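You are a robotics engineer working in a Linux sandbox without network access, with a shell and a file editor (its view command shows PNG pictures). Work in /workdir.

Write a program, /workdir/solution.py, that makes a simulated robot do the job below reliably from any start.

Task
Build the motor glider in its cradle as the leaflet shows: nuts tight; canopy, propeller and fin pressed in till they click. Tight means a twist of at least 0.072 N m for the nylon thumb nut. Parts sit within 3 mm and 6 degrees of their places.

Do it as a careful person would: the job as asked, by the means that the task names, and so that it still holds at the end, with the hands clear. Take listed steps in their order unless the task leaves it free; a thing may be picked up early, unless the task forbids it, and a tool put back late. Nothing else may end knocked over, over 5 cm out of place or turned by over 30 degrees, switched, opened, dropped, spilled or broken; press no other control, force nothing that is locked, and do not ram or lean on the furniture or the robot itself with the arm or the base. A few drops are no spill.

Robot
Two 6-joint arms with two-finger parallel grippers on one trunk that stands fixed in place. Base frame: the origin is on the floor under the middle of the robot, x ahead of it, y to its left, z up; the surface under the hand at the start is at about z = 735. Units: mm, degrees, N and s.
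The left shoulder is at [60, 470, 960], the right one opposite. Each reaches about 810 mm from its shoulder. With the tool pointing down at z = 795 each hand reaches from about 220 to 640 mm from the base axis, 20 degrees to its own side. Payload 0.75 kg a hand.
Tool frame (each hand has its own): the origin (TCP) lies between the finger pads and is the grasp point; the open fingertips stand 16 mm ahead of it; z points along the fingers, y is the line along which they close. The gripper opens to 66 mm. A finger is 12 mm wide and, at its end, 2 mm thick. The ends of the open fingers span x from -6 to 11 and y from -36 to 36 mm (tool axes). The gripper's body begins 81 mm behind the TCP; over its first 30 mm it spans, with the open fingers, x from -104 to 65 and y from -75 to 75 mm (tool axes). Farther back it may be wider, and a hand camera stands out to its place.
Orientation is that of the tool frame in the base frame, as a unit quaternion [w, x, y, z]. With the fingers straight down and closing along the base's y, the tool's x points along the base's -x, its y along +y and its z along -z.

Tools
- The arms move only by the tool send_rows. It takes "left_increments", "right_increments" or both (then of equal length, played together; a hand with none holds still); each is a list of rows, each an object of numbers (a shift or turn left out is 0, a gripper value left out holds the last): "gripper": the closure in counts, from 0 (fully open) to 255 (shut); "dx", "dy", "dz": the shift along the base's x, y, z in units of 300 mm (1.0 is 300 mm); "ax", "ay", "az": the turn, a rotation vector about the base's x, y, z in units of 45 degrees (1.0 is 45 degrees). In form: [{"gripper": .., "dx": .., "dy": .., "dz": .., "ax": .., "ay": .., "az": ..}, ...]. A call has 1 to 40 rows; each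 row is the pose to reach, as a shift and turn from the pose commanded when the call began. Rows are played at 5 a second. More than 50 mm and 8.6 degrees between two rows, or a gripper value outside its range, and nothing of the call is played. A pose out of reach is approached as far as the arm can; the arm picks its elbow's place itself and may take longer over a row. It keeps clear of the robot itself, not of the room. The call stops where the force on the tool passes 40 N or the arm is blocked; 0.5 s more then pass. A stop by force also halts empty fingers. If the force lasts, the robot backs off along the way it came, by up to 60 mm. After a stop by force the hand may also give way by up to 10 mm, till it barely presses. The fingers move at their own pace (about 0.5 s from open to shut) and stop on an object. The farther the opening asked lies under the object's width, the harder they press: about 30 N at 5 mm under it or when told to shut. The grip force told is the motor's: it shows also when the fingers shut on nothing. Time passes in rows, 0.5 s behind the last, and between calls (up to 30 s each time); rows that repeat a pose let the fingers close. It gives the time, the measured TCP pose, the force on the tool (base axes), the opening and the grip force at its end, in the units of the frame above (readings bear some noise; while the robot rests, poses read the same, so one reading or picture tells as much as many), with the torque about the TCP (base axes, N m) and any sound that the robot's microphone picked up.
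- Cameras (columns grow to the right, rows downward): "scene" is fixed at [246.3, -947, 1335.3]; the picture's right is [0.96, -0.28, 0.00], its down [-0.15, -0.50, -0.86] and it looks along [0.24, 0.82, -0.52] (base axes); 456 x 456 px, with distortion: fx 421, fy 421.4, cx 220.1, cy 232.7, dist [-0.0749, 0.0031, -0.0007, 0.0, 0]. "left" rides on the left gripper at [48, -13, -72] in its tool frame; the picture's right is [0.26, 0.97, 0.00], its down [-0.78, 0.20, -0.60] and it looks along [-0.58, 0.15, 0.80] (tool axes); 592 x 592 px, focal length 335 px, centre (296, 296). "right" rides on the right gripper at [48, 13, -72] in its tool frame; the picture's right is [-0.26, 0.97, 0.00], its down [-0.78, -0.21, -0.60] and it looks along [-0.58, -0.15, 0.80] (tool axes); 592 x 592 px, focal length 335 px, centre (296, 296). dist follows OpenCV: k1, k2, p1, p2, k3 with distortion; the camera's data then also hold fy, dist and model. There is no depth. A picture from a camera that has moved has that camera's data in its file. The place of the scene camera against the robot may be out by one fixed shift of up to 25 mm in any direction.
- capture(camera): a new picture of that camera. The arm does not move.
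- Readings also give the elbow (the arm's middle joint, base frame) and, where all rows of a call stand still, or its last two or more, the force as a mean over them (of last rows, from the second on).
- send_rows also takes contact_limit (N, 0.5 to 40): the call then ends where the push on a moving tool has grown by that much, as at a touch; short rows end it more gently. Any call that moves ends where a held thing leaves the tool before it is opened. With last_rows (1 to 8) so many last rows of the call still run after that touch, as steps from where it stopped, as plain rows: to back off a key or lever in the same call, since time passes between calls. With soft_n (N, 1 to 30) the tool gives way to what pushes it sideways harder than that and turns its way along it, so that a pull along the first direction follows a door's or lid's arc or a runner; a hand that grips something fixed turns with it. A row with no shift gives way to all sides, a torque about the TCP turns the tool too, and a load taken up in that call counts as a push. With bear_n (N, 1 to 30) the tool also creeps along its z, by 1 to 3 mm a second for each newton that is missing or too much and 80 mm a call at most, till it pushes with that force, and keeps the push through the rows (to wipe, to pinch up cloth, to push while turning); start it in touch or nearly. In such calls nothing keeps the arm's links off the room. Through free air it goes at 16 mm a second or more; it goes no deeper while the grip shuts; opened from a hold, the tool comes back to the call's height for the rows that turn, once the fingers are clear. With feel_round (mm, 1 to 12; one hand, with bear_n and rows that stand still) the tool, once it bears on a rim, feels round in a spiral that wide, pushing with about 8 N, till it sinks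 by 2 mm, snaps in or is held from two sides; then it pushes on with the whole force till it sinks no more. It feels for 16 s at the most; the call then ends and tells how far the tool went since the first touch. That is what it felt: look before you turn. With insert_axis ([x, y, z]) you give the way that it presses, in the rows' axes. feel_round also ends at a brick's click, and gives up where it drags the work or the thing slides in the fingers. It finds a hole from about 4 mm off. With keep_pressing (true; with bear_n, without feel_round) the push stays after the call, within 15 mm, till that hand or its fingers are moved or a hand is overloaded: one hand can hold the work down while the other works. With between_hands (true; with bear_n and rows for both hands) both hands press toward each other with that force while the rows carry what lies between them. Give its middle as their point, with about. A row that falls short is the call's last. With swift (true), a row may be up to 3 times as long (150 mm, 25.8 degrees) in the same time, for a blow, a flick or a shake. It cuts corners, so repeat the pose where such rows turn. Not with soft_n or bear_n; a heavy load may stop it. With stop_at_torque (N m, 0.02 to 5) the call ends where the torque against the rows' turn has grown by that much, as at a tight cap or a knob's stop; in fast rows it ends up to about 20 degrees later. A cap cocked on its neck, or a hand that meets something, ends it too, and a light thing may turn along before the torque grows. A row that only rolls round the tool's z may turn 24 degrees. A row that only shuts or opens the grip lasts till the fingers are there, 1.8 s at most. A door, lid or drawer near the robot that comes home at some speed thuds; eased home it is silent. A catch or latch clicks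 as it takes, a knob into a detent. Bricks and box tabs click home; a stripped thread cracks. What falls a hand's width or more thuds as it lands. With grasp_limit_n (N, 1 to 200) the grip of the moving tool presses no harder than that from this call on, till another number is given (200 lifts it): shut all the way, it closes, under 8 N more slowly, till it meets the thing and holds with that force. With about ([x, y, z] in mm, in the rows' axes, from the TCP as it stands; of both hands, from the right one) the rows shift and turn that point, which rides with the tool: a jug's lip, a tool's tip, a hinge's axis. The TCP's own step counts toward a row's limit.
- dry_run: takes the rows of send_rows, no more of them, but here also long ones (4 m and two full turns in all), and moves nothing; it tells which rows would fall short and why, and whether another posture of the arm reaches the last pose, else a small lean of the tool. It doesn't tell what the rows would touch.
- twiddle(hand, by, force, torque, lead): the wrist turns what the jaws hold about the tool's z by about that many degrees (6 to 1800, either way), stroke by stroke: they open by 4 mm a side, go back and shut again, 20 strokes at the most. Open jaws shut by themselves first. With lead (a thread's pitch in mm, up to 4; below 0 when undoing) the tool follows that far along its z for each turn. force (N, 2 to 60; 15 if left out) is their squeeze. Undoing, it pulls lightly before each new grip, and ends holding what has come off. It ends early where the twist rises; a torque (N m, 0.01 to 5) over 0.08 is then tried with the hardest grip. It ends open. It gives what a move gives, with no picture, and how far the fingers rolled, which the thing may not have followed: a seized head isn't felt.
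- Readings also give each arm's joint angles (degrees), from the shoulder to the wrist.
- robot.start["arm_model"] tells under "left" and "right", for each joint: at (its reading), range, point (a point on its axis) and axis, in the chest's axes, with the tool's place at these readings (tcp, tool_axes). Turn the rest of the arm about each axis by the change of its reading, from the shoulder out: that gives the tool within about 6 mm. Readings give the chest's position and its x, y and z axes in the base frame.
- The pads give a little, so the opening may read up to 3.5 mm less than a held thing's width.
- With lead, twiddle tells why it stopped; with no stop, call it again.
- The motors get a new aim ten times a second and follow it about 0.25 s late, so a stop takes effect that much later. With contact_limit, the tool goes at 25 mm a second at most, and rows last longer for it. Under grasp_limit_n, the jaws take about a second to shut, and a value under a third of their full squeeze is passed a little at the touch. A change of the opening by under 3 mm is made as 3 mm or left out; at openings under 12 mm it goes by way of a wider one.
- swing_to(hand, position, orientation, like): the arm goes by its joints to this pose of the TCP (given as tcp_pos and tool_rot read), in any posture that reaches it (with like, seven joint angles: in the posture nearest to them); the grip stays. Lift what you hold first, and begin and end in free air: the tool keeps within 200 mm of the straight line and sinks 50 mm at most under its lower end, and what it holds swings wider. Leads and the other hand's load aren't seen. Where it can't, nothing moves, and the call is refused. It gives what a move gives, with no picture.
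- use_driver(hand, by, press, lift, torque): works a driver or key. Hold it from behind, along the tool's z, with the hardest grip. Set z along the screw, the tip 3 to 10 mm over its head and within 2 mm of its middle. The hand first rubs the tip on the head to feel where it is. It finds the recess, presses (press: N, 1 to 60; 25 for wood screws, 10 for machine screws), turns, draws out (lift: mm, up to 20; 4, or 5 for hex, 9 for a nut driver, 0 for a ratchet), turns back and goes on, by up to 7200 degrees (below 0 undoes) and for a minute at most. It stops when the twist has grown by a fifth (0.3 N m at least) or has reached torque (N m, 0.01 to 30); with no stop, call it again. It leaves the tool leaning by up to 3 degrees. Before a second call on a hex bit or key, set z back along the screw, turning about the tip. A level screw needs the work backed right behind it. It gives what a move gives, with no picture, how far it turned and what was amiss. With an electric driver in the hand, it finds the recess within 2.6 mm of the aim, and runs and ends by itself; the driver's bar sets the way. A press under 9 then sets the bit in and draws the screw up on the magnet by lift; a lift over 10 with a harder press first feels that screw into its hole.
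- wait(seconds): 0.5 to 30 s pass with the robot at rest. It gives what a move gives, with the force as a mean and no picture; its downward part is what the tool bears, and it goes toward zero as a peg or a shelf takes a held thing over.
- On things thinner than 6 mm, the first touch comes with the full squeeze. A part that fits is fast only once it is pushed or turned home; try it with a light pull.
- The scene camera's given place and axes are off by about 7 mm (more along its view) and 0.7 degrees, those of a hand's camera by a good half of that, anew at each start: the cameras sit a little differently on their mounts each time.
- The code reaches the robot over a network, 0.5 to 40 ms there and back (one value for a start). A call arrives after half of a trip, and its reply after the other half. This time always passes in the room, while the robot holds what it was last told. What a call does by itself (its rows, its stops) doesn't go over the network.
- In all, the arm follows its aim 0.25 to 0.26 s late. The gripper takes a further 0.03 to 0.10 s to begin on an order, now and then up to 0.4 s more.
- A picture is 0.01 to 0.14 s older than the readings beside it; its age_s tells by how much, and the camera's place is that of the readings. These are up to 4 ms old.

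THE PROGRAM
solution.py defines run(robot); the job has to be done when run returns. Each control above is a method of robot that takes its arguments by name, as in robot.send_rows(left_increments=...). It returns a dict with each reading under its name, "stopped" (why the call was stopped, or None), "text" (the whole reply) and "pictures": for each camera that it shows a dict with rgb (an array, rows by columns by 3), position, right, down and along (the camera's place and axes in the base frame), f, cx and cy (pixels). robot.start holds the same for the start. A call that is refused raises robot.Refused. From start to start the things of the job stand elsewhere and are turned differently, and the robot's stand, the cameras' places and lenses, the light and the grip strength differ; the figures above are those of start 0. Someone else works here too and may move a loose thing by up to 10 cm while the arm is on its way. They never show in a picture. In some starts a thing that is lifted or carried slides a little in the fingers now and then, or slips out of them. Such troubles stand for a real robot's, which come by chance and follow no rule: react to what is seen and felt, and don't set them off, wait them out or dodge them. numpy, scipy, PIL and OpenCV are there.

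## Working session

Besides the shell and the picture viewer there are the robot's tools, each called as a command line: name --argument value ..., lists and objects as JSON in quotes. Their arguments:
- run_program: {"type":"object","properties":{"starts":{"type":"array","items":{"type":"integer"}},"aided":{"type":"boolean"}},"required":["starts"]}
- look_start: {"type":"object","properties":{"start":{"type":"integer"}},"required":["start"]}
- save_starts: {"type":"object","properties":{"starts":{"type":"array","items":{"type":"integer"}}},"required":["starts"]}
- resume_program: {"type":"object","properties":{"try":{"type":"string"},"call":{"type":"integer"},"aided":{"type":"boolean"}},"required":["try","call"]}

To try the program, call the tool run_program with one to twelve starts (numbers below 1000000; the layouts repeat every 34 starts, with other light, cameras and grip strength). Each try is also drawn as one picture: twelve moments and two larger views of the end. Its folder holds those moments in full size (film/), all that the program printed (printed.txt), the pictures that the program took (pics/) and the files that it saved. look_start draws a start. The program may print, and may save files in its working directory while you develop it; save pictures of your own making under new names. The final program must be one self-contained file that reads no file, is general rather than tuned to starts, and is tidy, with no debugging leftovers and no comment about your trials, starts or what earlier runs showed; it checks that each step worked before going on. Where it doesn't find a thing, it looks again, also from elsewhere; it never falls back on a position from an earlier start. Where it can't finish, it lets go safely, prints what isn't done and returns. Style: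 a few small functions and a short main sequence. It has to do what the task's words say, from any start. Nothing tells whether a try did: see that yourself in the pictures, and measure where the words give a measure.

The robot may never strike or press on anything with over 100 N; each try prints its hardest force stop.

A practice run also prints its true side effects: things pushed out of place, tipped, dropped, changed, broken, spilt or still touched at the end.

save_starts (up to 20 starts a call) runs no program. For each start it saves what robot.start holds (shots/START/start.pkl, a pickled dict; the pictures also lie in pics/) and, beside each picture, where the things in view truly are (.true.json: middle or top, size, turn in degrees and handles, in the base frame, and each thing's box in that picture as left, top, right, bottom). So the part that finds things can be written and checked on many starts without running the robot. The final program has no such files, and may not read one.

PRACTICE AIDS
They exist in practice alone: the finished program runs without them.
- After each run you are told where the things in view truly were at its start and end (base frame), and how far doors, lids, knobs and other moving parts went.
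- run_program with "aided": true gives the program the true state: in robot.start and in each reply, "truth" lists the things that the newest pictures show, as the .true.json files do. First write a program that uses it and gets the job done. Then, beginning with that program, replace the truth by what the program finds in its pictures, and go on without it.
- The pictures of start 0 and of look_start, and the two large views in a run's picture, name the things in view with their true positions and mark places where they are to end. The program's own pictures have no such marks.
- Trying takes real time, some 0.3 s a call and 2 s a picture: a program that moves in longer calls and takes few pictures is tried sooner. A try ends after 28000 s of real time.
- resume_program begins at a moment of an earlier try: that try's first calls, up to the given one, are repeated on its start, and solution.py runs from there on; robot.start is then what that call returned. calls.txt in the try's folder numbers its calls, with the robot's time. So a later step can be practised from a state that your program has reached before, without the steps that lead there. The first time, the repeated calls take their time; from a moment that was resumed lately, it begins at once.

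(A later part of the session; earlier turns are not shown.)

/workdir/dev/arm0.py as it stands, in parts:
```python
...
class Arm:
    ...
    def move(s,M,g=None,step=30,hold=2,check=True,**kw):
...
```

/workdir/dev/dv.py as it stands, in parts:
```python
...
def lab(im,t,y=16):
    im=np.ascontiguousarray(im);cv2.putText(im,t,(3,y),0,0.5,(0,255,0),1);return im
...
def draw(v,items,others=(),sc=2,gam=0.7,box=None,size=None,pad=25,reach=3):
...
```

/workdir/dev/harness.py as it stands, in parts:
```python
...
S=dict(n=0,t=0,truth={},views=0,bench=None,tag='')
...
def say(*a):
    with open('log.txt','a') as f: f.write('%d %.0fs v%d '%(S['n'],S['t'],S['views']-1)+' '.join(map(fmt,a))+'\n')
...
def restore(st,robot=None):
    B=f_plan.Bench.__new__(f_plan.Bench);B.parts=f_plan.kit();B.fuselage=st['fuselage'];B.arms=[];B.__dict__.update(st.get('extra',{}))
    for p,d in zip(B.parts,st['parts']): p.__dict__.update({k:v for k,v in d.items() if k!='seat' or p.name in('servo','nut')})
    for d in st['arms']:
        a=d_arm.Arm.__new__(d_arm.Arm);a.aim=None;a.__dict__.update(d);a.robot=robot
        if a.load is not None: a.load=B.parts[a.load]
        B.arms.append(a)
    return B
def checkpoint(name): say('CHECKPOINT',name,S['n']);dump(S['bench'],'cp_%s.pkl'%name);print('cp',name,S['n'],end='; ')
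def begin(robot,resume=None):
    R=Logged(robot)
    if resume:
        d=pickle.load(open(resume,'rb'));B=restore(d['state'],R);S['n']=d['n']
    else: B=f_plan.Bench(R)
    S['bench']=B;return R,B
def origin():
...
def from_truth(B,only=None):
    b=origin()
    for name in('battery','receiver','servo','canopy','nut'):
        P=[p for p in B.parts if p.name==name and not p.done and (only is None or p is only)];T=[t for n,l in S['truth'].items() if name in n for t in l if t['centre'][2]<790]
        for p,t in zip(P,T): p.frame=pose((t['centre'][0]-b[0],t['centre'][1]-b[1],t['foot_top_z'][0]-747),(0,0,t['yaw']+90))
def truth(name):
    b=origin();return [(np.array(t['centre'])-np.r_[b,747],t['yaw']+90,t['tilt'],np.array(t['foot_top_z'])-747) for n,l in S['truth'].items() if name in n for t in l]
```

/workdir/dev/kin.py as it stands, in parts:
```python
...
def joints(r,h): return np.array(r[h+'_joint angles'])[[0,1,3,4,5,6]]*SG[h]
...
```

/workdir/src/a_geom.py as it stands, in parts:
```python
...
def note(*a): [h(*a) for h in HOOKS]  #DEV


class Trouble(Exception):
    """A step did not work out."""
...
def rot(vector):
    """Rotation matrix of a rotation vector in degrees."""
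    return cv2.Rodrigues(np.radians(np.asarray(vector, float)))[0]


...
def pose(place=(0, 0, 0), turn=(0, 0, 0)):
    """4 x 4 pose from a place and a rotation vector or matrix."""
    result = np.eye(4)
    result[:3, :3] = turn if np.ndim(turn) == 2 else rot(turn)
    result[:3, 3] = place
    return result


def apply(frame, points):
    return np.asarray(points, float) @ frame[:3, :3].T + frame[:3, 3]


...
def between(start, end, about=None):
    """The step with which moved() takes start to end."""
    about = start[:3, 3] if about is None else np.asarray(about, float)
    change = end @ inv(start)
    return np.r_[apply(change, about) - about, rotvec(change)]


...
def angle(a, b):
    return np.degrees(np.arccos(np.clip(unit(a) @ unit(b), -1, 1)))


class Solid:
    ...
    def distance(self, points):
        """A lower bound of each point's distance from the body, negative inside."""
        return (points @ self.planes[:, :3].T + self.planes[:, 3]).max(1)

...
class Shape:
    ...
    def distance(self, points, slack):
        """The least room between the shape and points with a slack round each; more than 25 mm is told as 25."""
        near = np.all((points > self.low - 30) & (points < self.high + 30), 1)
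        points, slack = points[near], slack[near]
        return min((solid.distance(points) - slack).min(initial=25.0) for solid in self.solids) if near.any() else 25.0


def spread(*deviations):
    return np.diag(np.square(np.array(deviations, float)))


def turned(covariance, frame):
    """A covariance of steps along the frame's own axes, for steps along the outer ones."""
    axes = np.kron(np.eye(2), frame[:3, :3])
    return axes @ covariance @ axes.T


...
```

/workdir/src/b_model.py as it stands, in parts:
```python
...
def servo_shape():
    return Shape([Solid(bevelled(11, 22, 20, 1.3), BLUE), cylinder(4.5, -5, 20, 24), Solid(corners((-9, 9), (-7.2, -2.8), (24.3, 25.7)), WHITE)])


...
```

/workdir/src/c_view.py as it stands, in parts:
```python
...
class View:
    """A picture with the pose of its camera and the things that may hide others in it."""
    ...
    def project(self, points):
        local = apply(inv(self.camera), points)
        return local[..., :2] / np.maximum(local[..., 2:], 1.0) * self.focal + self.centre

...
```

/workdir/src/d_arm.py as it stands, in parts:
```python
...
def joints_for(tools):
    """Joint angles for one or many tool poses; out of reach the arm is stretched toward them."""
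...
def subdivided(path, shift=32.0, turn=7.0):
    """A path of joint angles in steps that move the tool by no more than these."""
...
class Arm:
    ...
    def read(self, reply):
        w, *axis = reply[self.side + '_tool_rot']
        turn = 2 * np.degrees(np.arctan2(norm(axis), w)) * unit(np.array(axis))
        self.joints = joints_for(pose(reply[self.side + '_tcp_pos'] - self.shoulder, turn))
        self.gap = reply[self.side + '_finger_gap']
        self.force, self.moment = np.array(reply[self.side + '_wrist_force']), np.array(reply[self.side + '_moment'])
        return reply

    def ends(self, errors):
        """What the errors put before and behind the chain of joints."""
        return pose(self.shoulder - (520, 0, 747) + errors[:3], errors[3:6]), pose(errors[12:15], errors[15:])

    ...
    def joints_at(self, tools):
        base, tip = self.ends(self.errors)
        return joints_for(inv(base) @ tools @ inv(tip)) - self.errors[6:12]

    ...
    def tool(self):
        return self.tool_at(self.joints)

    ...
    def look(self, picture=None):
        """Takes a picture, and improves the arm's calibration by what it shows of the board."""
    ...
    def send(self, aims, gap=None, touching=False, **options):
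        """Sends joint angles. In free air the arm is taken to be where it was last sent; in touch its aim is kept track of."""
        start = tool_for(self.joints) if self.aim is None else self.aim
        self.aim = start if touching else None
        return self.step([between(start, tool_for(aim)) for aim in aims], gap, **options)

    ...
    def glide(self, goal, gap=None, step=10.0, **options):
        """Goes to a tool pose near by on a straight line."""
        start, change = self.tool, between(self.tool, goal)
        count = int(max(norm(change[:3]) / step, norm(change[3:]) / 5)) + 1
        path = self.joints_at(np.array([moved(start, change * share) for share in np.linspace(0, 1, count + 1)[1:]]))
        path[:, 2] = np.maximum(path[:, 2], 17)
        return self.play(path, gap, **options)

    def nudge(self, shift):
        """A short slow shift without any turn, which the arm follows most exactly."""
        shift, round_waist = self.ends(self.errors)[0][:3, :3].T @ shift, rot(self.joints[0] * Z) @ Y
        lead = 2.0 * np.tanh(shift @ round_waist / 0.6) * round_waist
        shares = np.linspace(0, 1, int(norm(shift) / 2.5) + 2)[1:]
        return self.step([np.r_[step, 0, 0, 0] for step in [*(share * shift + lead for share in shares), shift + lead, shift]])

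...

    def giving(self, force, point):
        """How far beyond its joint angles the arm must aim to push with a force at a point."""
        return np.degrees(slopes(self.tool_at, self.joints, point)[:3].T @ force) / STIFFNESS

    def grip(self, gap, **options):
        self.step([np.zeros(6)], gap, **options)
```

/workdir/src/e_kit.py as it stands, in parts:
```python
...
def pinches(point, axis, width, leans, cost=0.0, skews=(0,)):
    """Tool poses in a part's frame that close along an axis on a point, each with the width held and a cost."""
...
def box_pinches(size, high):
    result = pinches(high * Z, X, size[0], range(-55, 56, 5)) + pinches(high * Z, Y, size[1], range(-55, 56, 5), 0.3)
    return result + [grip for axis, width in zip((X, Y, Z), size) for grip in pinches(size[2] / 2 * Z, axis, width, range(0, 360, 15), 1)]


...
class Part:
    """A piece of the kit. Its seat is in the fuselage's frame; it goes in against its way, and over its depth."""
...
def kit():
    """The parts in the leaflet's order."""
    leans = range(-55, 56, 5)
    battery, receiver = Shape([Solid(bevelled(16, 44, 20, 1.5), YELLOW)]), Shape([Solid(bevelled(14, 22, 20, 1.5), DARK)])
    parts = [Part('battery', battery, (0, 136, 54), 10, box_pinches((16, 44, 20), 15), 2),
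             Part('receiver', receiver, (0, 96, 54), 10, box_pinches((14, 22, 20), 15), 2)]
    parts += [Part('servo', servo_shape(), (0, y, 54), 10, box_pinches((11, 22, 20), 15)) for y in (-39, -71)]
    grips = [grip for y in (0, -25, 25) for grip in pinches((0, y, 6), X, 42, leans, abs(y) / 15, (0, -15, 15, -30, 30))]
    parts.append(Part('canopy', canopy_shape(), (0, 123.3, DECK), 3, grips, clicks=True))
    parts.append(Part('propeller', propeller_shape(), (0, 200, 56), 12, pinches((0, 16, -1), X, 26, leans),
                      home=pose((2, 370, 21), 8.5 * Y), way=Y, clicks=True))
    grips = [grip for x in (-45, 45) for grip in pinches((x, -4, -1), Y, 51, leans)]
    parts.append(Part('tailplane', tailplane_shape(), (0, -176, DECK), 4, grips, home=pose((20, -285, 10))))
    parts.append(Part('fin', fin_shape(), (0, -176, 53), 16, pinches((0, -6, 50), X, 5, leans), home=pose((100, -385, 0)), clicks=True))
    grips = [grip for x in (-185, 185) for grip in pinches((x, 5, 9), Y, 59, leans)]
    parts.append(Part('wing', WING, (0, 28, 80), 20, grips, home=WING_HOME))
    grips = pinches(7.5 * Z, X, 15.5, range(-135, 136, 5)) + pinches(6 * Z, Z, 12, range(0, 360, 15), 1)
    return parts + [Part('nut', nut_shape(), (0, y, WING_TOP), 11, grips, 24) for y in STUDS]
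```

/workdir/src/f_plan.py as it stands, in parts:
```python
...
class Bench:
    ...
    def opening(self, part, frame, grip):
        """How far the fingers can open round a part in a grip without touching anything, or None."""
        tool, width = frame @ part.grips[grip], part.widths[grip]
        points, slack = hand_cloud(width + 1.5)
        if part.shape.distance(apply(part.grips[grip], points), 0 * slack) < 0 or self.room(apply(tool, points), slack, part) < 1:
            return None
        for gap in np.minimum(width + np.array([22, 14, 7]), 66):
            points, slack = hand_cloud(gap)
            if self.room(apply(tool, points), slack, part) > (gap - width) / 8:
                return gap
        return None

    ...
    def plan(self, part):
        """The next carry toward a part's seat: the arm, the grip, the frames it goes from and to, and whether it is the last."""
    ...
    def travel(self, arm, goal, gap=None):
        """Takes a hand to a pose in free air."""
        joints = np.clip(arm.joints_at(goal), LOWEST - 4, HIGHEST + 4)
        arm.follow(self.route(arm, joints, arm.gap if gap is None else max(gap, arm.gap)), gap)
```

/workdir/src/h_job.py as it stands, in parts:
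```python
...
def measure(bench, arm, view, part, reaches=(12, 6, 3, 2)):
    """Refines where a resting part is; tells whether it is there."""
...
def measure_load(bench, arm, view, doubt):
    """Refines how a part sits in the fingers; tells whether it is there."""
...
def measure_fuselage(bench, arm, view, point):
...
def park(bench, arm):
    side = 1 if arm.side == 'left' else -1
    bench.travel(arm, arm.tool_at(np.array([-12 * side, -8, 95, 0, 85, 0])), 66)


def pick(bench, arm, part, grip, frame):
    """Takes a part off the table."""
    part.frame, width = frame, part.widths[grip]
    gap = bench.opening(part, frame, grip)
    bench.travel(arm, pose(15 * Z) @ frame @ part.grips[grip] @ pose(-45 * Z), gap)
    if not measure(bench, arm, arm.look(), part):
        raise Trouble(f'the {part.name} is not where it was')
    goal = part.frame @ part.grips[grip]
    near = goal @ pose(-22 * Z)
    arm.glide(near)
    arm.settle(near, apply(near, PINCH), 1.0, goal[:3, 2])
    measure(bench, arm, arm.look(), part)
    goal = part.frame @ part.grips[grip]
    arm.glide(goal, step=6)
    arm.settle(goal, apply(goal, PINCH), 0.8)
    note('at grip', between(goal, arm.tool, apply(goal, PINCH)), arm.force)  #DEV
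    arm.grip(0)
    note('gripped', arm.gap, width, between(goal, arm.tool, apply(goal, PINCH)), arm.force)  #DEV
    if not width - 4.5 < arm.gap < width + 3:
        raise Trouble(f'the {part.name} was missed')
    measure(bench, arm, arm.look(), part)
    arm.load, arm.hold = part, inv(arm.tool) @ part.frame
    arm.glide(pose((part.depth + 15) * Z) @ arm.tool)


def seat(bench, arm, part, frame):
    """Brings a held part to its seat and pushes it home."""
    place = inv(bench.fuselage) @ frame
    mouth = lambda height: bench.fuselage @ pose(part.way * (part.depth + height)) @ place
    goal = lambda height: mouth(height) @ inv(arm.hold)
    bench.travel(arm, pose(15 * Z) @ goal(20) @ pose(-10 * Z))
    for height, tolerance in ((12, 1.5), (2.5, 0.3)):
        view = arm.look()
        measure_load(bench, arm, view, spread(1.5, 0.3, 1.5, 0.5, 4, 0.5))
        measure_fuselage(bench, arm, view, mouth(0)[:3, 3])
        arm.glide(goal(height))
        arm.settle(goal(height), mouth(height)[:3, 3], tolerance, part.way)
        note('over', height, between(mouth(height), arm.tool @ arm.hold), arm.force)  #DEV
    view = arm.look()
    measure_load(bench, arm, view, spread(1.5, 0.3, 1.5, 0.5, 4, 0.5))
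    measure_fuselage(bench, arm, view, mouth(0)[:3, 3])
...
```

```bash
cd /workdir
python3 - <<'E'
import re
s=open('/workdir/src/d_arm.py').read()
i=s.index("    def nudge(self");j=s.index("    def giving(")
s=s[:i]+'''    def close_in(self, goal, straight, way=Z, gap=None):
        """Backs off and comes to a pose, on a straight line for the last stretch.

        The joints always arrive from the same side, so friction shifts them alike each time and a repeat makes up for it.
        """
        axes = self.ends(self.errors)[0][:3, :3]
        step, way = (between(self.tool, goal).reshape(2, 3) @ axes).ravel(), way @ axes
        aside = rot(self.joints[0] * Z) @ (-9, 8, 14) + 8 * (way - way[2] * Z)
        clear, top = max(straight + step[:3] @ way, 0) * way, step + np.r_[straight * way + aside, 0, 0, 0]
        start = np.r_[clear, 0, 0, 0]
        count = int(max(norm((top - start)[:3]) / 20, norm(top[3:]) / 4)) + 2
        rows = [start] * (1 + int(norm(clear) / 10)) if clear.any() else []
        rows = [row * (index + 1) / len(rows) for index, row in enumerate(rows)] + [*np.linspace(start, top, count)[1:], top, top]
        rows += [top - np.r_[share * aside, 0, 0, 0] for share in (0.3, 0.55, 0.8)]
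        rows += [step + np.r_[height * way, 0, 0, 0] for height in np.linspace(straight, 0, int(straight / 3) + 2)]
        self.step(rows, gap)

    def miss(self, goal, point):
        """How far a point that rides with the tool is from its mark at the goal, and how far the tool is turned."""
        return between(goal, self.tool, point)

'''+s[j:]
s=s.replace('''    def grip(self, gap''','''    def push(self, goal, force, point, rows=4):
        """Aims for a pose and beyond it, so that the tool pushes with a force if it is held up there."""
        start = self.joints if self.aim is None else joints_for(self.aim)
        end = self.joints_at(goal) + self.giving(force, point)
        count = max(rows, len(subdivided([start, end], 25, 5)))
        return self.send([*np.linspace(start, end, count + 1)[1:], end], touching=True)

    def relax(self):
        """Takes back whatever the arm aims beyond where it is."""
        if self.aim is not None:
            self.send(subdivided([joints_for(self.aim), self.joints], 15, 3))

    def grip(self, gap''')
open('/workdir/src/d_arm.py','w').write(s)
s=open('/workdir/src/h_job.py').read()
i=s.index("def pick(")
s=s[:i]+'''def pick(bench, arm, part, grip, frame):
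    """Takes a part off the table."""
    part.frame, width = frame, part.widths[grip]
    gap = bench.opening(part, frame, grip)
    rise = apply(frame, part.shape.points)[:, 2].max() - apply(frame @ part.grips[grip], PINCH)[2] + 8
    bench.travel(arm, pose((rise + 10) * Z) @ frame @ part.grips[grip] @ pose(-25 * Z), gap)
    if not measure(bench, arm, arm.look(), part):
        raise Trouble(f'the {part.name} is not where it was')
    arm.close_in(pose((rise + 4) * Z) @ part.frame @ part.grips[grip], 5)
    measure(bench, arm, arm.look(), part)
    goal = part.frame @ part.grips[grip]
    for attempt in range(5):
        arm.close_in(goal, rise)
        miss = arm.miss(goal, apply(goal, PINCH))
        note('at grip', miss, arm.force)  #DEV
        if norm(miss[:3]) < 1.6 + 0.3 * attempt:
            break
    arm.grip(0)
    note('gripped', arm.gap, width, arm.miss(goal, apply(goal, PINCH)), arm.force)  #DEV
    if not width - 4.5 < arm.gap < width + 3:
        raise Trouble(f'the {part.name} was missed')
    measure(bench, arm, arm.look(), part)
    arm.load, arm.hold = part, inv(arm.tool) @ part.frame
    arm.glide(pose((part.depth + 15) * Z) @ arm.tool)


def hover(bench, arm, part, frame):
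    """Brings a held part in front of its seat."""
    part.seat = inv(bench.fuselage) @ frame
    bench.travel(arm, pose(15 * Z) @ holding(bench, arm, part.depth + 15))
    for height in (10, 6):
        view = arm.look()
        measure_load(bench, arm, view, spread(0.7, 0.3, 0.7, 0.3, 1, 0.3))
        measure_fuselage(bench, arm, view, seat_at(bench, part, part.depth)[:3, 3])
        arm.close_in(holding(bench, arm, part.depth + height), 5, part.way)
        note('hover', between(seat_at(bench, part, part.depth + height), arm.tool @ arm.hold))  #DEV


def seat_at(bench, part, height):
    return bench.fuselage @ pose(part.way * height) @ part.seat


def holding(bench, arm, height):
    """The tool's pose with the held part that far out of its seat."""
    return seat_at(bench, arm.load, height) @ inv(arm.hold)
'''
open('/workdir/src/h_job.py','w').write(s)
s=open('/workdir/src/f_plan.py').read()
s=s.replace("if part.shape.distance(apply(part.grips[grip], points), 0 * slack) < 0 or self.room","if part.shape.distance(apply(part.grips[grip], points), 0 * slack) < 0 or self.room")
open('/workdir/src/f_plan.py','w').write(s)
s=open('/workdir/src/e_kit.py').read()
s=s.replace("""    parts += [Part('servo', servo_shape(), (0, y, 54), 10, box_pinches((11, 22, 20), 15)) for y in (-39, -71)]
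""","""    grips = pinches((0, 5, 15), X, 11, range(-55, 11, 5)) + pinches(15 * Z, Y, 22, leans) + box_pinches((11, 22, 20), 15)[92:]
    parts += [Part('servo', servo_shape(), (0, y, 54), 10, grips) for y in (-39, -71)]
""")
open('/workdir/src/e_kit.py','w').write(s)
s=open('/workdir/dev/harness.py').read()
s=s.replace("if k!='seat' or p.name in('servo','nut')","if k!='seat' or 'seat2' in st.get('extra',{})").replace("S['bench']=B;return R,B","B.seat2=1;S['bench']=B;return R,B")
open('/workdir/dev/harness.py','w').write(s)
E
python3 - <<'E'
import sys;sys.path[:0]=['/workdir/src']
from e_kit import *
p=kit()[2]
for g in p.grips[:28:4]: print(g[:3,2].round(2),g[:3,3].round(1))
E
cat > dev/x4.py <<'E'
from harness import *
from h_job import *
from x1 import startup,view_pose
def off(B,arm): p=arm.load;return between(seat_at(B,p,0),arm.tool@arm.hold)
def insert(B,arm,part,forces):
    mouth=seat_at(B,part,part.depth)[:3,3];inn=min(4,part.depth)
    for k in range(6):
        if k: arm.close_in(holding(B,arm,part.depth+6),5,part.way)
        arm.close_in(holding(B,arm,part.depth-inn),inn+5,part.way);m=off(B,arm);say('peck',m,arm.force)
        if m[:3]@part.way<part.depth-inn+2: break
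    for F in forces:
        r=arm.push(holding(B,arm,0),-F*part.way,mouth);say('push',F,off(B,arm),arm.force,r['text'][-0:0])
    arm.relax();v=arm.look();measure_load(B,arm,v,spread(1,.3,1,.5,2,.5));measure_fuselage(B,arm,v,mouth);say('seated',off(B,arm))
def release(B,arm,part,width):
    part.frame=arm.tool@arm.hold;arm.grip(min(width+9,66));arm.load=None;part.done=True
    arm.glide(pose(35*Z)@arm.tool);v=arm.look();measure(B,arm,v,part);say('ended',between(seat_at(B,part,0),part.frame),'truth',truth(part.name))
def fetch(B,part):
    if part.frame is None or part.name in('canopy','nut','servo'):
        T=truth(part.name);from_truth(B,part)
    while True:
        arm,grip,a,b,last=B.plan(part);say('plan',part.name,arm.side,grip,last,'lean',angle((b@part.grips[grip])[:3,2],-Z),arm.joints_at(b@part.grips[grip]))
        other=B.arms[arm is B.arms[0]]
        if abs(other.tool[1,3])<400 or other.tool[2,3]<150: park(B,other)
        pick(B,arm,part,grip,a);hover(B,arm,part,b);checkpoint('over%d'%B.parts.index(part));return arm,grip
def run(robot):
    R,B=begin(robot,'/workdir/runs/009_start0/cp_seen.pkl');from_truth(B)
    for part in B.parts[:4]:
        arm,grip=fetch(B,part);insert(B,arm,part,(2,5));release(B,arm,part,part.widths[grip])
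    fetch(B,B.parts[4])
E
sed -i 's/from x3/from x4/' solution.py
```

```text
[ 0.   -0.82 -0.57] [ 0.  14.6 26.8]
[ 0.   -0.71 -0.71] [ 0.  12.4 28.3]
[ 0.   -0.57 -0.82] [ 0.   9.9 29.4]
[ 0.   -0.42 -0.91] [ 0.   7.4 30. ]
[ 0.   -0.26 -0.97] [ 0.   4.7 30.2]
[ 0.   -0.09 -1.  ] [ 0.   2.1 29.9]
[ 0.    0.09 -1.  ] [ 0.  -0.5 29.2]
```

resume_program --try "009_start0" --call 12 --aided true

```text
start 0: the program crashed; ended at 243 s after 119 calls; force stops 0; side effects: none; picture: runs/020_start0/film.png
truly, at the start (base frame, mm): slim battery middle [461.0, 189.0, 757.0], turned 68.0 degrees; glider receiver middle [589.0, 348.0, 757.0], turned 80.0 degrees; tail servo middle [394.0, -507.0, 760.0], turned 123.0 degrees; tail servo middle [346.0, -396.0, 760.0], turned 98.0 degrees; glider wing middle [340.0, -70.0, 769.0], turned 0.0 degrees; glider tailplane middle [475.0, -354.0, 759.0], turned -90.0 degrees; glider canopy middle [532.0, -7.0, 759.0], turned -123.0 degrees; nylon thumb nut middle [519.0, -125.0, 753.0], turned 34.0 degrees; nylon thumb nut middle [557.0, -115.0, 753.0], turned -164.0 degrees; glider fin middle [555.0, -458.0, 789.0], turned -90.0 degrees; glider propeller middle [457.0, 311.0, 768.0], turned -180.0 degrees; glider fuselage middle [470.0, -74.0, 815.0], turned -90.0 degrees; blue project board middle [455.0, -70.0, 771.0], turned -90.0 degrees
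truly, at the end (base frame, mm): slim battery middle [470.0, 65.0, 811.0], turned 90.0 degrees; glider receiver middle [470.0, 25.0, 815.0], turned 90.0 degrees; tail servo middle [470.0, -110.0, 814.0], turned -90.0 degrees; tail servo middle [465.0, -142.0, 817.0], turned -90.0 degrees; glider wing middle [340.0, -70.0, 769.0], turned 0.0 degrees; glider tailplane middle [475.0, -355.0, 759.0], turned -90.0 degrees; glider canopy middle [532.0, -7.0, 759.0], turned -123.0 degrees; nylon thumb nut middle [519.0, -125.0, 753.0], turned 34.0 degrees; nylon thumb nut middle [557.0, -115.0, 753.0], turned -164.0 degrees; glider fin middle [555.0, -458.0, 789.0], turned -90.0 degrees; glider propeller middle [457.0, 310.0, 768.0], turned -180.0 degrees; glider fuselage middle [470.0, -74.0, 815.0], turned -90.0 degrees; blue project board middle [455.0, -70.0, 771.0], turned -90.0 degrees; drone prop middle [596.0, 659.0, 953.0], turned -7.0 degrees; racing drone middle [408.0, 731.0, 963.0], turned -2.0 degrees; drone prop middle [710.0, 664.0, 953.0], turned 1.0 degrees
cp over0 27; cp over1 52; cp over2 85; cp over3 113; Traceback (most recent call last):
  File "<frozen runpy>", line 203, in _run_module_as_main
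  File "<frozen runpy>", line 88, in _run_code
  File "/workdir/dev/x4.py", line 29, in run
    fetch(B,B.parts[4])
    ~~~~~^^^^^^^^^^^^^^
  File "/workdir/dev/x4.py", line 21, in fetch
    arm,grip,a,b,last=B.plan(part);say('plan',part.name,arm.side,grip,last,'lean',angle((b@part.grips[grip])[:3,2],-Z),arm.joints_at(b@part.grips[grip]))
                      ~~~~~~^^^^^^
  File "/workdir/src/f_plan.py", line 105, in plan
    raise Trouble(f'the {part.name} cannot be reached')
a_geom.Trouble: the canopy cannot be reached
```

```bash
cd /workdir; cat > dev/lg <<'E'
#!/bin/bash
# usage: lg [n-th last] ; prints the log without look lines
d=$(ls -d /workdir/runs/* | tail -${1:-1} | head -1); echo $d; grep -v ' look . new' $d/log.txt | cut -d' ' -f1,3- | sed 's/array//g; s/np.float64//g' | cut -c1-${W:-170}
E
chmod +x dev/lg; dev/lg
```

```text
/workdir/runs/020_start0
12 v-1 plan battery left 24 True lean 5.00 [ -43.09 50.45 53.97 -3.5 72.06 -128.33]
15 v0 measure battery 79 81 [-0.18 0.26 -0.05 0.06 0.19 -0.48]
17 v1 measure battery 77 93 [ 0.22 -0.08 0.04 -0.06 -0.11 0.07]
18 v1 at grip [ 1.63 -0.59 1.08 -0.3 -0.33 0.21] [-0.9 0.4 1.7]
19 v1 at grip [-0.57 -0.24 -0.24 -0.08 -0.07 -0.31] [-1.5 1.7 0.7]
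20 v1 gripped 14.90 16.00 [-0.55 -0.57 -0.23 -0.18 -0.12 -0.21] [-2. 1.3 3.3]
21 v2 measure battery 65 66 [-0.51 0.02 -0.08 0.06 0.16 -0.1 ]
24 v3 load battery 58 66 [-0.08 -0.06 0.06 -0.15 0.07 -0.02]
24 v3 fuselage 178 178 [-0.06 0.04 0.24 -0.02 0.01 0.03]
25 v3 hover [ 4.92 5.15 1.23 0.21 -0.28 0.34]
26 v4 load battery 62 67 [ 0.01 -0.02 -0.07 -0.19 -0.03 0. ]
26 v4 fuselage 223 225 [ 0.07 0.32 0.24 -0.04 0.01 0.02]
27 v4 hover [ 0.81 -1.24 1.69 -0.34 -0.5 -0.22]
27 v4 CHECKPOINT over0 27
28 v4 peck [0.5 0.2 6.55 0.01 0. 0.25] [-1.5 1.3 0.1]
29 v4 push 2 [ 0.13 0.26 -0.76 0.01 -0. 0.26] [-1. 0.8 2.1] 
30 v4 push 5 [-0.4 0.59 -2.66 0.09 0.08 0.33] [0.9 0.3 3.7] 
32 v5 load battery 37 37 [-0.02 0.01 0.24 -0.01 0.23 -0.1 ]
32 v5 fuselage 90 249 [ 0.09 0.14 -0.2 0.02 -0. 0.04]
32 v5 seated [-0.64 -1.06 -3.03 -0.27 0.23 0.43]
35 v6 measure battery 43 46 [-0.7 0.82 0.01 0.01 -0.01 -0.22]
35 v6 ended [-1.34 -0.24 -3.02 -0.27 0.22 0.21] truth [(([ 14., 135., 64.]), 180.0, 0, ([54., 74.]))]
35 v6 plan receiver left 26 True lean 10.04 [ -44.69 55.29 45.04 -7.1 72.67 -129.26]
38 v7 measure receiver 32 41 [-0.24 0.03 -0. -0.01 0.02 0.31]
40 v8 measure receiver 45 58 [ 0.16 -0.02 -0.01 -0.02 0.03 -0.07]
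41 v8 at grip [ 3.36 1.09 2.89 0.09 -0.72 0.07] [-0.3 -0.3 -0.1]
42 v8 at grip [-2.07 0.36 -0.9 0.03 0.27 0.06] [-2.1 0.3 0.9]
43 v8 at grip [-1.76 -0.03 -2.29 0.07 0.59 0.03] [-3.5 1.4 1.2]
44 v8 at grip [ 0.54 0.05 0.3 -0.02 -0.22 0.03] [-2.7 1.1 0.3]
45 v8 gripped 12.90 14.00 [ 0.94 -0.14 0.2 -0.02 -0.22 0.03] [-3.9 -0.2 1.3]
46 v9 measure receiver 36 38 [ 0.59 -0.11 0.01 -0.03 0.02 -0.23]
49 v10 load receiver 25 38 [-0.05 -0.02 -0. 0. -0.01 0. ]
49 v10 fuselage 81 82 [-0.51 -0.51 0.02 0. 0. 0.1 ]
50 v10 hover [ 4.21 4.49 7.08 0.08 -0.27 0.78]
51 v11 load receiver 22 38 [ 0.01 0.01 0.01 0. 0.02 -0. ]
51 v11 fuselage 85 90 [-0.29 -0.43 0.04 0. 0. 0.15]
52 v11 hover [ 0.85 1.39 0.81 -0.19 -0.11 -0.35]
52 v11 CHECKPOINT over1 52
53 v11 peck [ 0.25 -0.94 9.51 -0.2 -0.37 0.33] [-1.2 0.7 2.8]
55 v11 peck [-0.67 -0.7 8.51 -0.11 0. -0.03] [-3.2 3.8 3.5]
57 v11 peck [ 0.77 0.66 9.31 -0.19 -0.08 -0.02] [-1.8 2.1 1.8]
59 v11 peck [ 2.03 -1.72 9.42 -0.36 -0.4 0.01] [ 0.8 -1.8 2.7]
61 v11 peck [ 1.99 -1.18 9.32 -0.28 -0.32 -0. ] [-0.5 0.1 1. ]
63 v11 peck [ 0.53 -0.68 9.6 -0.1 0.04 0.38] [-2. 1.7 1.7]
64 v11 push 2 [ 1.65 -1.93 5.13 -0.53 -0.36 0.33] [0.4 0.1 5.7] 
65 v11 push 5 [ 1.45 -1.94 2.93 -0.53 -0.36 0.33] [ 1.8 -0.9 7.2] 
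67 v12 load receiver 21 21 [ 0. 0.01 -0.02 -0.01 0.06 -0.04]
67 v12 fuselage 22 82 [ 0.12 -1.16 -0.02 -0. -0. 0.14]
67 v12 seated [ 0.96 -3.17 2.66 -0.71 -0.22 0.41]
70 v13 measure receiver 16 31 [ 0.33 1.87 -0. -0. 0. 2.41]
70 v13 ended [ 0.96 -3.17 2.66 -0.71 -0.22 0.41] truth [(([16., 98., 68.]), 180.0, 38, ([53., 82.]))]
70 v13 plan servo right 49 True lean 5.00 [ 44.39 42.74 68.99 -7.43 63.62 -134.22]
73 v14 measure servo 45 58 [ 0.32 -0.21 0.01 0.01 0. 0.99]
75 v15 measure servo 58 70 [-0.24 -0.23 0.01 0.04 0.03 -0.16]
76 v15 at grip [ 2.13 -0.66 0.78 -0.26 -0.35 0.15] [-1.2 0.4 0.3]
77 v15 at grip [-0.01 -0.15 -0.44 0.09 0.1 0.03] [-1.3 0.4 0.3]
78 v15 gripped 20.80 22.00 [ 0.16 -0.48 -0.35 -0.03 0.06 -0.12] [-1.1 -0.2 0.5]
79 v16 measure servo 56 67 [ 0.24 -0.59 0.02 0.02 0.01 0.23]
82 v17 load servo 38 65 [ 0.04 0.06 -0.47 -0.04 -0.14 -0.01]
82 v17 fuselage 169 223 [ 0.66 1.57 -0.05 0. -0.01 0.13]
83 v17 hover [ 0.55 3.05 6.38 0.36 -0.43 -0.09]
84 v18 load servo 38 67 [ 0.09 0.01 -0.06 -0.04 -0.09 0.05]
84 v18 fuselage 174 215 [ 0.61 1.55 0.1 -0.02 -0.01 0.11]
85 v18 hover [-0.32 0.06 -2.28 -0. 0.1 -0.22]
85 v18 CHECKPOINT over2 85
86 v18 peck [ 2. 1.93 9.32 0.32 -0.37 -0.14] [-1.8 0.3 1.4]
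88 v18 peck [ 1. 0.15 8.84 0.22 -0.03 -0.14] [-2.4 -1.6 2.3]
90 v18 peck [-0.17 -0.19 6.3 0.07 -0.26 -0.18] [-2.1 -0.8 1.3]
91 v18 push 2 [-0.16 -0.13 -0.2 -0.27 0.08 -0.1 ] [-2.5 -1.6 4.1] 
92 v18 push 5 [ 0.29 -0.24 -1.38 -0.15 0.19 0.02] [-2. -1.7 6.3] 
94 v19 load servo 26 43 [-0.09 -0.01 -0.16 -0.05 -0.58 0.1 ]
94 v19 fuselage 143 205 [ 2.26 0.68 0.72 -0.03 0.05 -0.14]
94 v19 seated [-2.16 -1.65 -2.06 -0.35 0.88 0.33]
97 v20 measure servo 43 51 [-1.19 -0.4 0.01 0.02 0.02 0.36]
97 v20 ended [-3.35 -2.05 -2.05 -0.34 0.9 0.69] truth [(([ 15., -40., 67.]), 0.0, 0, ([54., 80.])), (([-109., -326., 13.]), 188.0, 0, ([ 0., 26.]))]
97 v20 plan servo right 49 True lean 4.95 [ 41.73 39.11 75.6 -7.48 60.51 -136.35]
100 v21 measure servo 45 59 [ 0.13 -0.18 0.02 -0. 0.04 -0.2 ]
102 v22 measure servo 57 68 [-0.1 0.15 0.02 0.03 0.01 -0.05]
103 v22 at grip [ 2.29 -0.66 0.94 -0.02 -0.37 -0.19] [-0.8 0. 0.2]
104 v22 at grip [-0.31 -0.24 0.44 -0.28 0.2 -0.18] [-2. -0.9 0.9]
105 v22 gripped 20.80 22.00 [ 0.25 -0.14 0.22 -0.15 0.09 -0.07] [-1.2 0.2 3.9]
106 v23 measure servo 60 67 [ 0.94 -0.63 0.02 -0.01 0.01 0.56]
110 v24 load servo 41 67 [-0.15 0.06 -0.16 -0.03 -0.56 -0.03]
110 v24 fuselage 122 230 [ 1.79 -0.57 0.04 -0. 0. 0.08]
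111 v24 hover [-3.91 3.77 -0.83 0.09 -0.12 0.08]
112 v25 load servo 39 67 [-0.06 -0.02 0.08 -0.01 -0.44 0.02]
112 v25 fuselage 107 205 [ 1.42 -0.76 0.03 -0. 0. -0.1 ]
113 v25 hover [ 0.64 2.2 1.16 0.23 0.11 -0.34]
113 v25 CHECKPOINT over3 113
114 v25 peck [-0.7 0.27 8.4 -0.29 -0.02 0.13] [-3.4 -2.1 4.3]
116 v25 peck [ 0.39 0.57 9.46 0.2 0.08 -0.07] [-2. -0.6 4.9]
118 v25 peck [ 1.09 2.11 9.3 0.14 -0.62 0.36] [-1.2 -0.4 2.3]
120 v25 peck [ 0.67 0.46 8.62 0.15 -0.4 0.24] [-1.5 -0.9 3.7]
122 v25 peck [ 0.28 1.59 9.13 0.28 -0.39 -0.2 ] [-2. -1.3 3.6]
124 v25 peck [ 2.61 1.84 9.55 0.53 -0.4 -0.3 ] [-1.1 -1.7 2.5]
125 v25 push 2 [ 3.47 2.18 5.74 0.5 -0.64 0.01] [-0.8 0.7 7.9] 
126 v25 push 5 [ 3.37 2.1 3.32 0.37 -0.64 0.11] [-0.8 -0.3 11.4] 
128 v26 load servo 30 47 [-0.15 0.03 0.25 -0.04 -0.56 -0.01]
128 v26 fuselage 138 183 [ 3.11 0.14 -0.07 0.01 -0. 0. ]
128 v26 seated [ 1.25 -1.27 3.75 0.17 -0.17 0.14]
131 v27 measure servo 17 52 [-1.39 0.08 0. -0. 0. 0.33]
131 v27 ended [ 1.25 -1.27 3.75 0.17 -0.17 0.14] truth [(([ 15., -40., 67.]), 0.0, 0, ([54., 80.])), (([ 10., -72., 70.]), 0.0, 61, ([56., 84.]))]
```

```bash
cd /workdir; cat > dev/sv.py <<'E'
"""sv.py run v1 v2 ...: draws logged views with the model edges (state of the next view's dump if it exists)"""
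from dv import *
from harness import restore
from h_job import *
def rd(r): return sorted(glob.glob(f'/workdir/runs/{r}*'))[0]
def load(r,i):
    d=pickle.load(open(rd(r)+'/v%03d.pkl'%i,'rb'));B=restore(d['state']);arm=B.arms[d['side']=='right'];return B,arm,View(d['pic'],d['camera']),d
if __name__=='__main__':
    ims=[];A=sys.argv[2:];size=int(A.pop(0)[1:]) if A[0][0]=='s' else 592
    for a in A:
        i,*f=a.split(':');B,arm,v,d=load(sys.argv[1],int(i));items=[(FUSELAGE,FUSELAGE_HOME if 'h' in f else B.fuselage),arm.hand]+[(p.shape,arm.tool@arm.hold if p is arm.load else p.frame) for p in B.parts if p.frame is not None]
        box=None
        for z in f:
            if z.isdigit(): w=int(z);c=v.project(apply(arm.tool,PINCH+(0,0,8)));x0,y0=np.clip(c-w/2,0,592-w).astype(int);box=(x0,y0,w,w)
        ims.append(lab(draw(v,[] if 'n' in f else items,box=box or (0,0,592,592),size=size,gam=.8),a))
    n=min(len(ims),max(1,1500//size));ims+=[0*ims[0]]*(-len(ims)%n)
    cv2.imwrite('/workdir/pics/m.png',np.vstack([np.hstack(ims[i:i+n]) for i in range(0,len(ims),n)]))
E
python3 dev/sv.py 020 s700 11:h 17:h 24:h 5:h
```

```text
(no output)
```

View /workdir/pics/m.png

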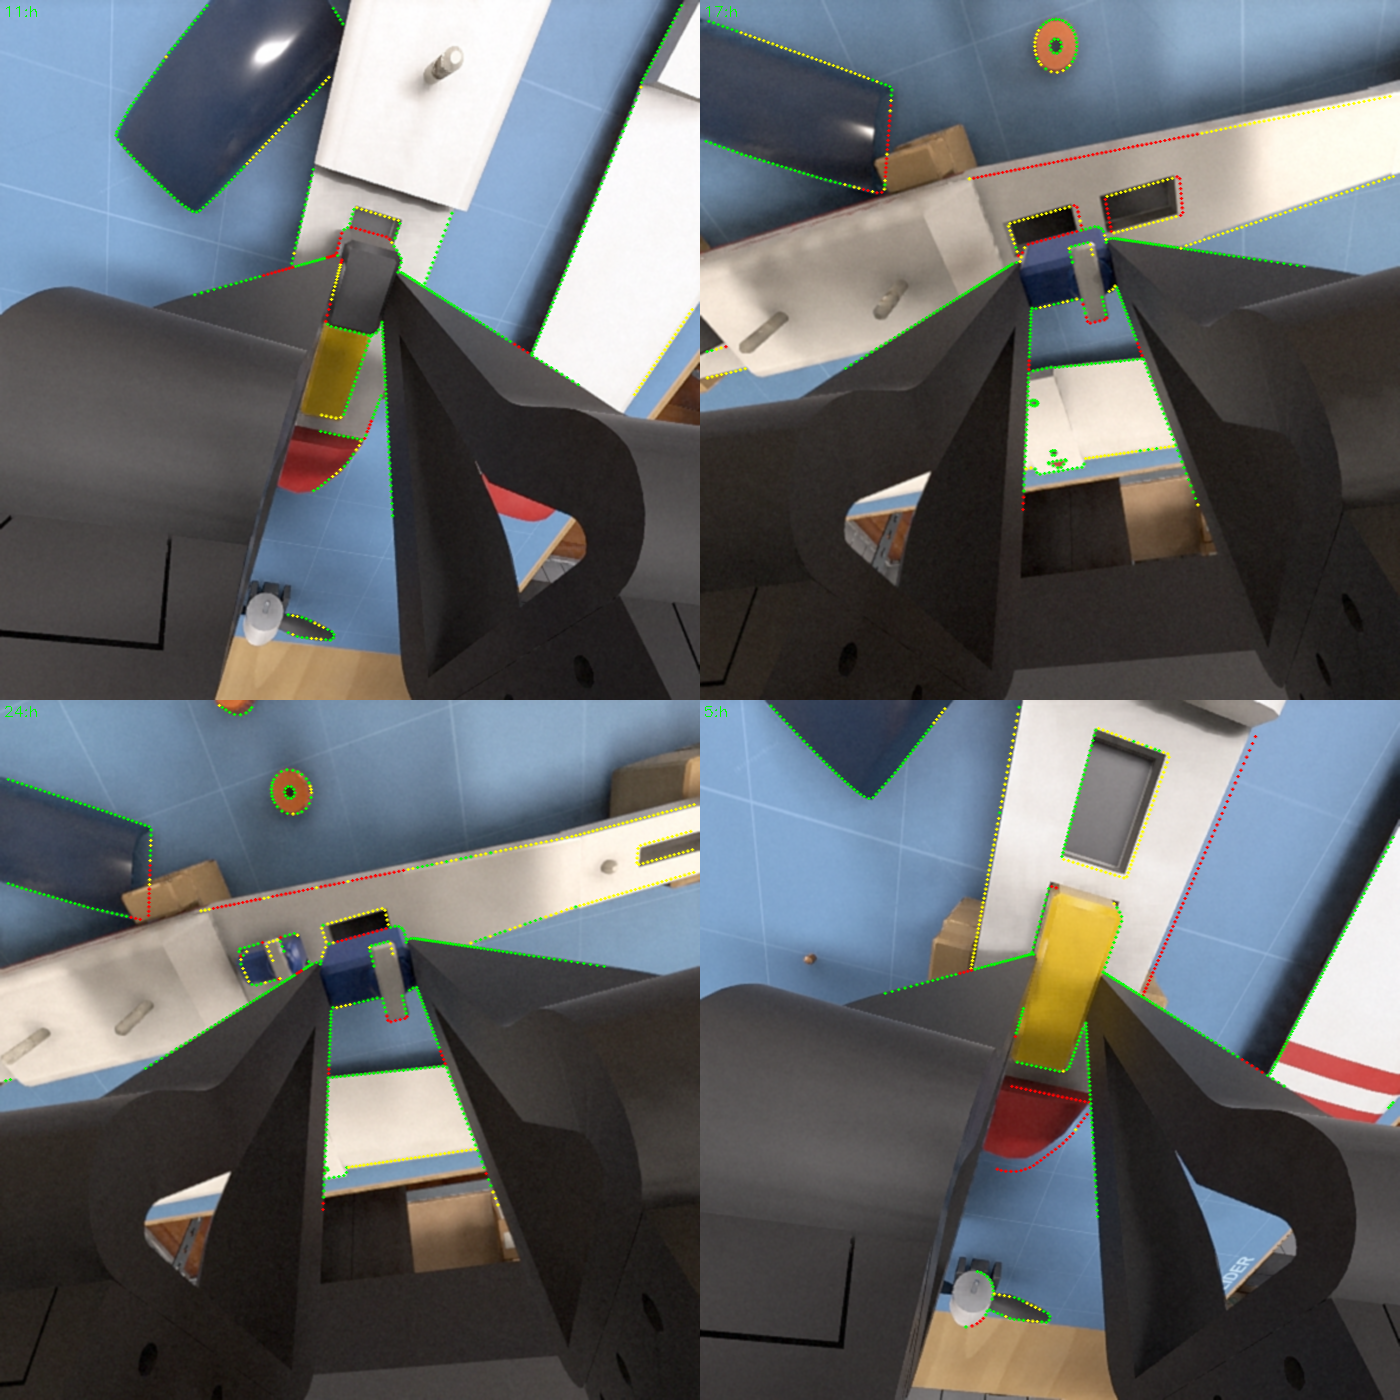

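```bash
cd /workdir; cat > dev/t7.py <<'E'
from sv import *
ims=[]
for i,box in ((17,(230,110,200,110)),(24,(390,80,200,110)),(24,(170,120,200,110)),(11,(230,120,200,110))):
    B,arm,v,d=load('020',i)
    ims.append(draw(v,[],box=box,sc=3.6,gam=1.2))
cv2.imwrite('/workdir/pics/m.png',np.vstack([np.hstack(ims[:2]),np.hstack(ims[2:])]))
E
python3 dev/t7.py
```

```text
(no output)
```

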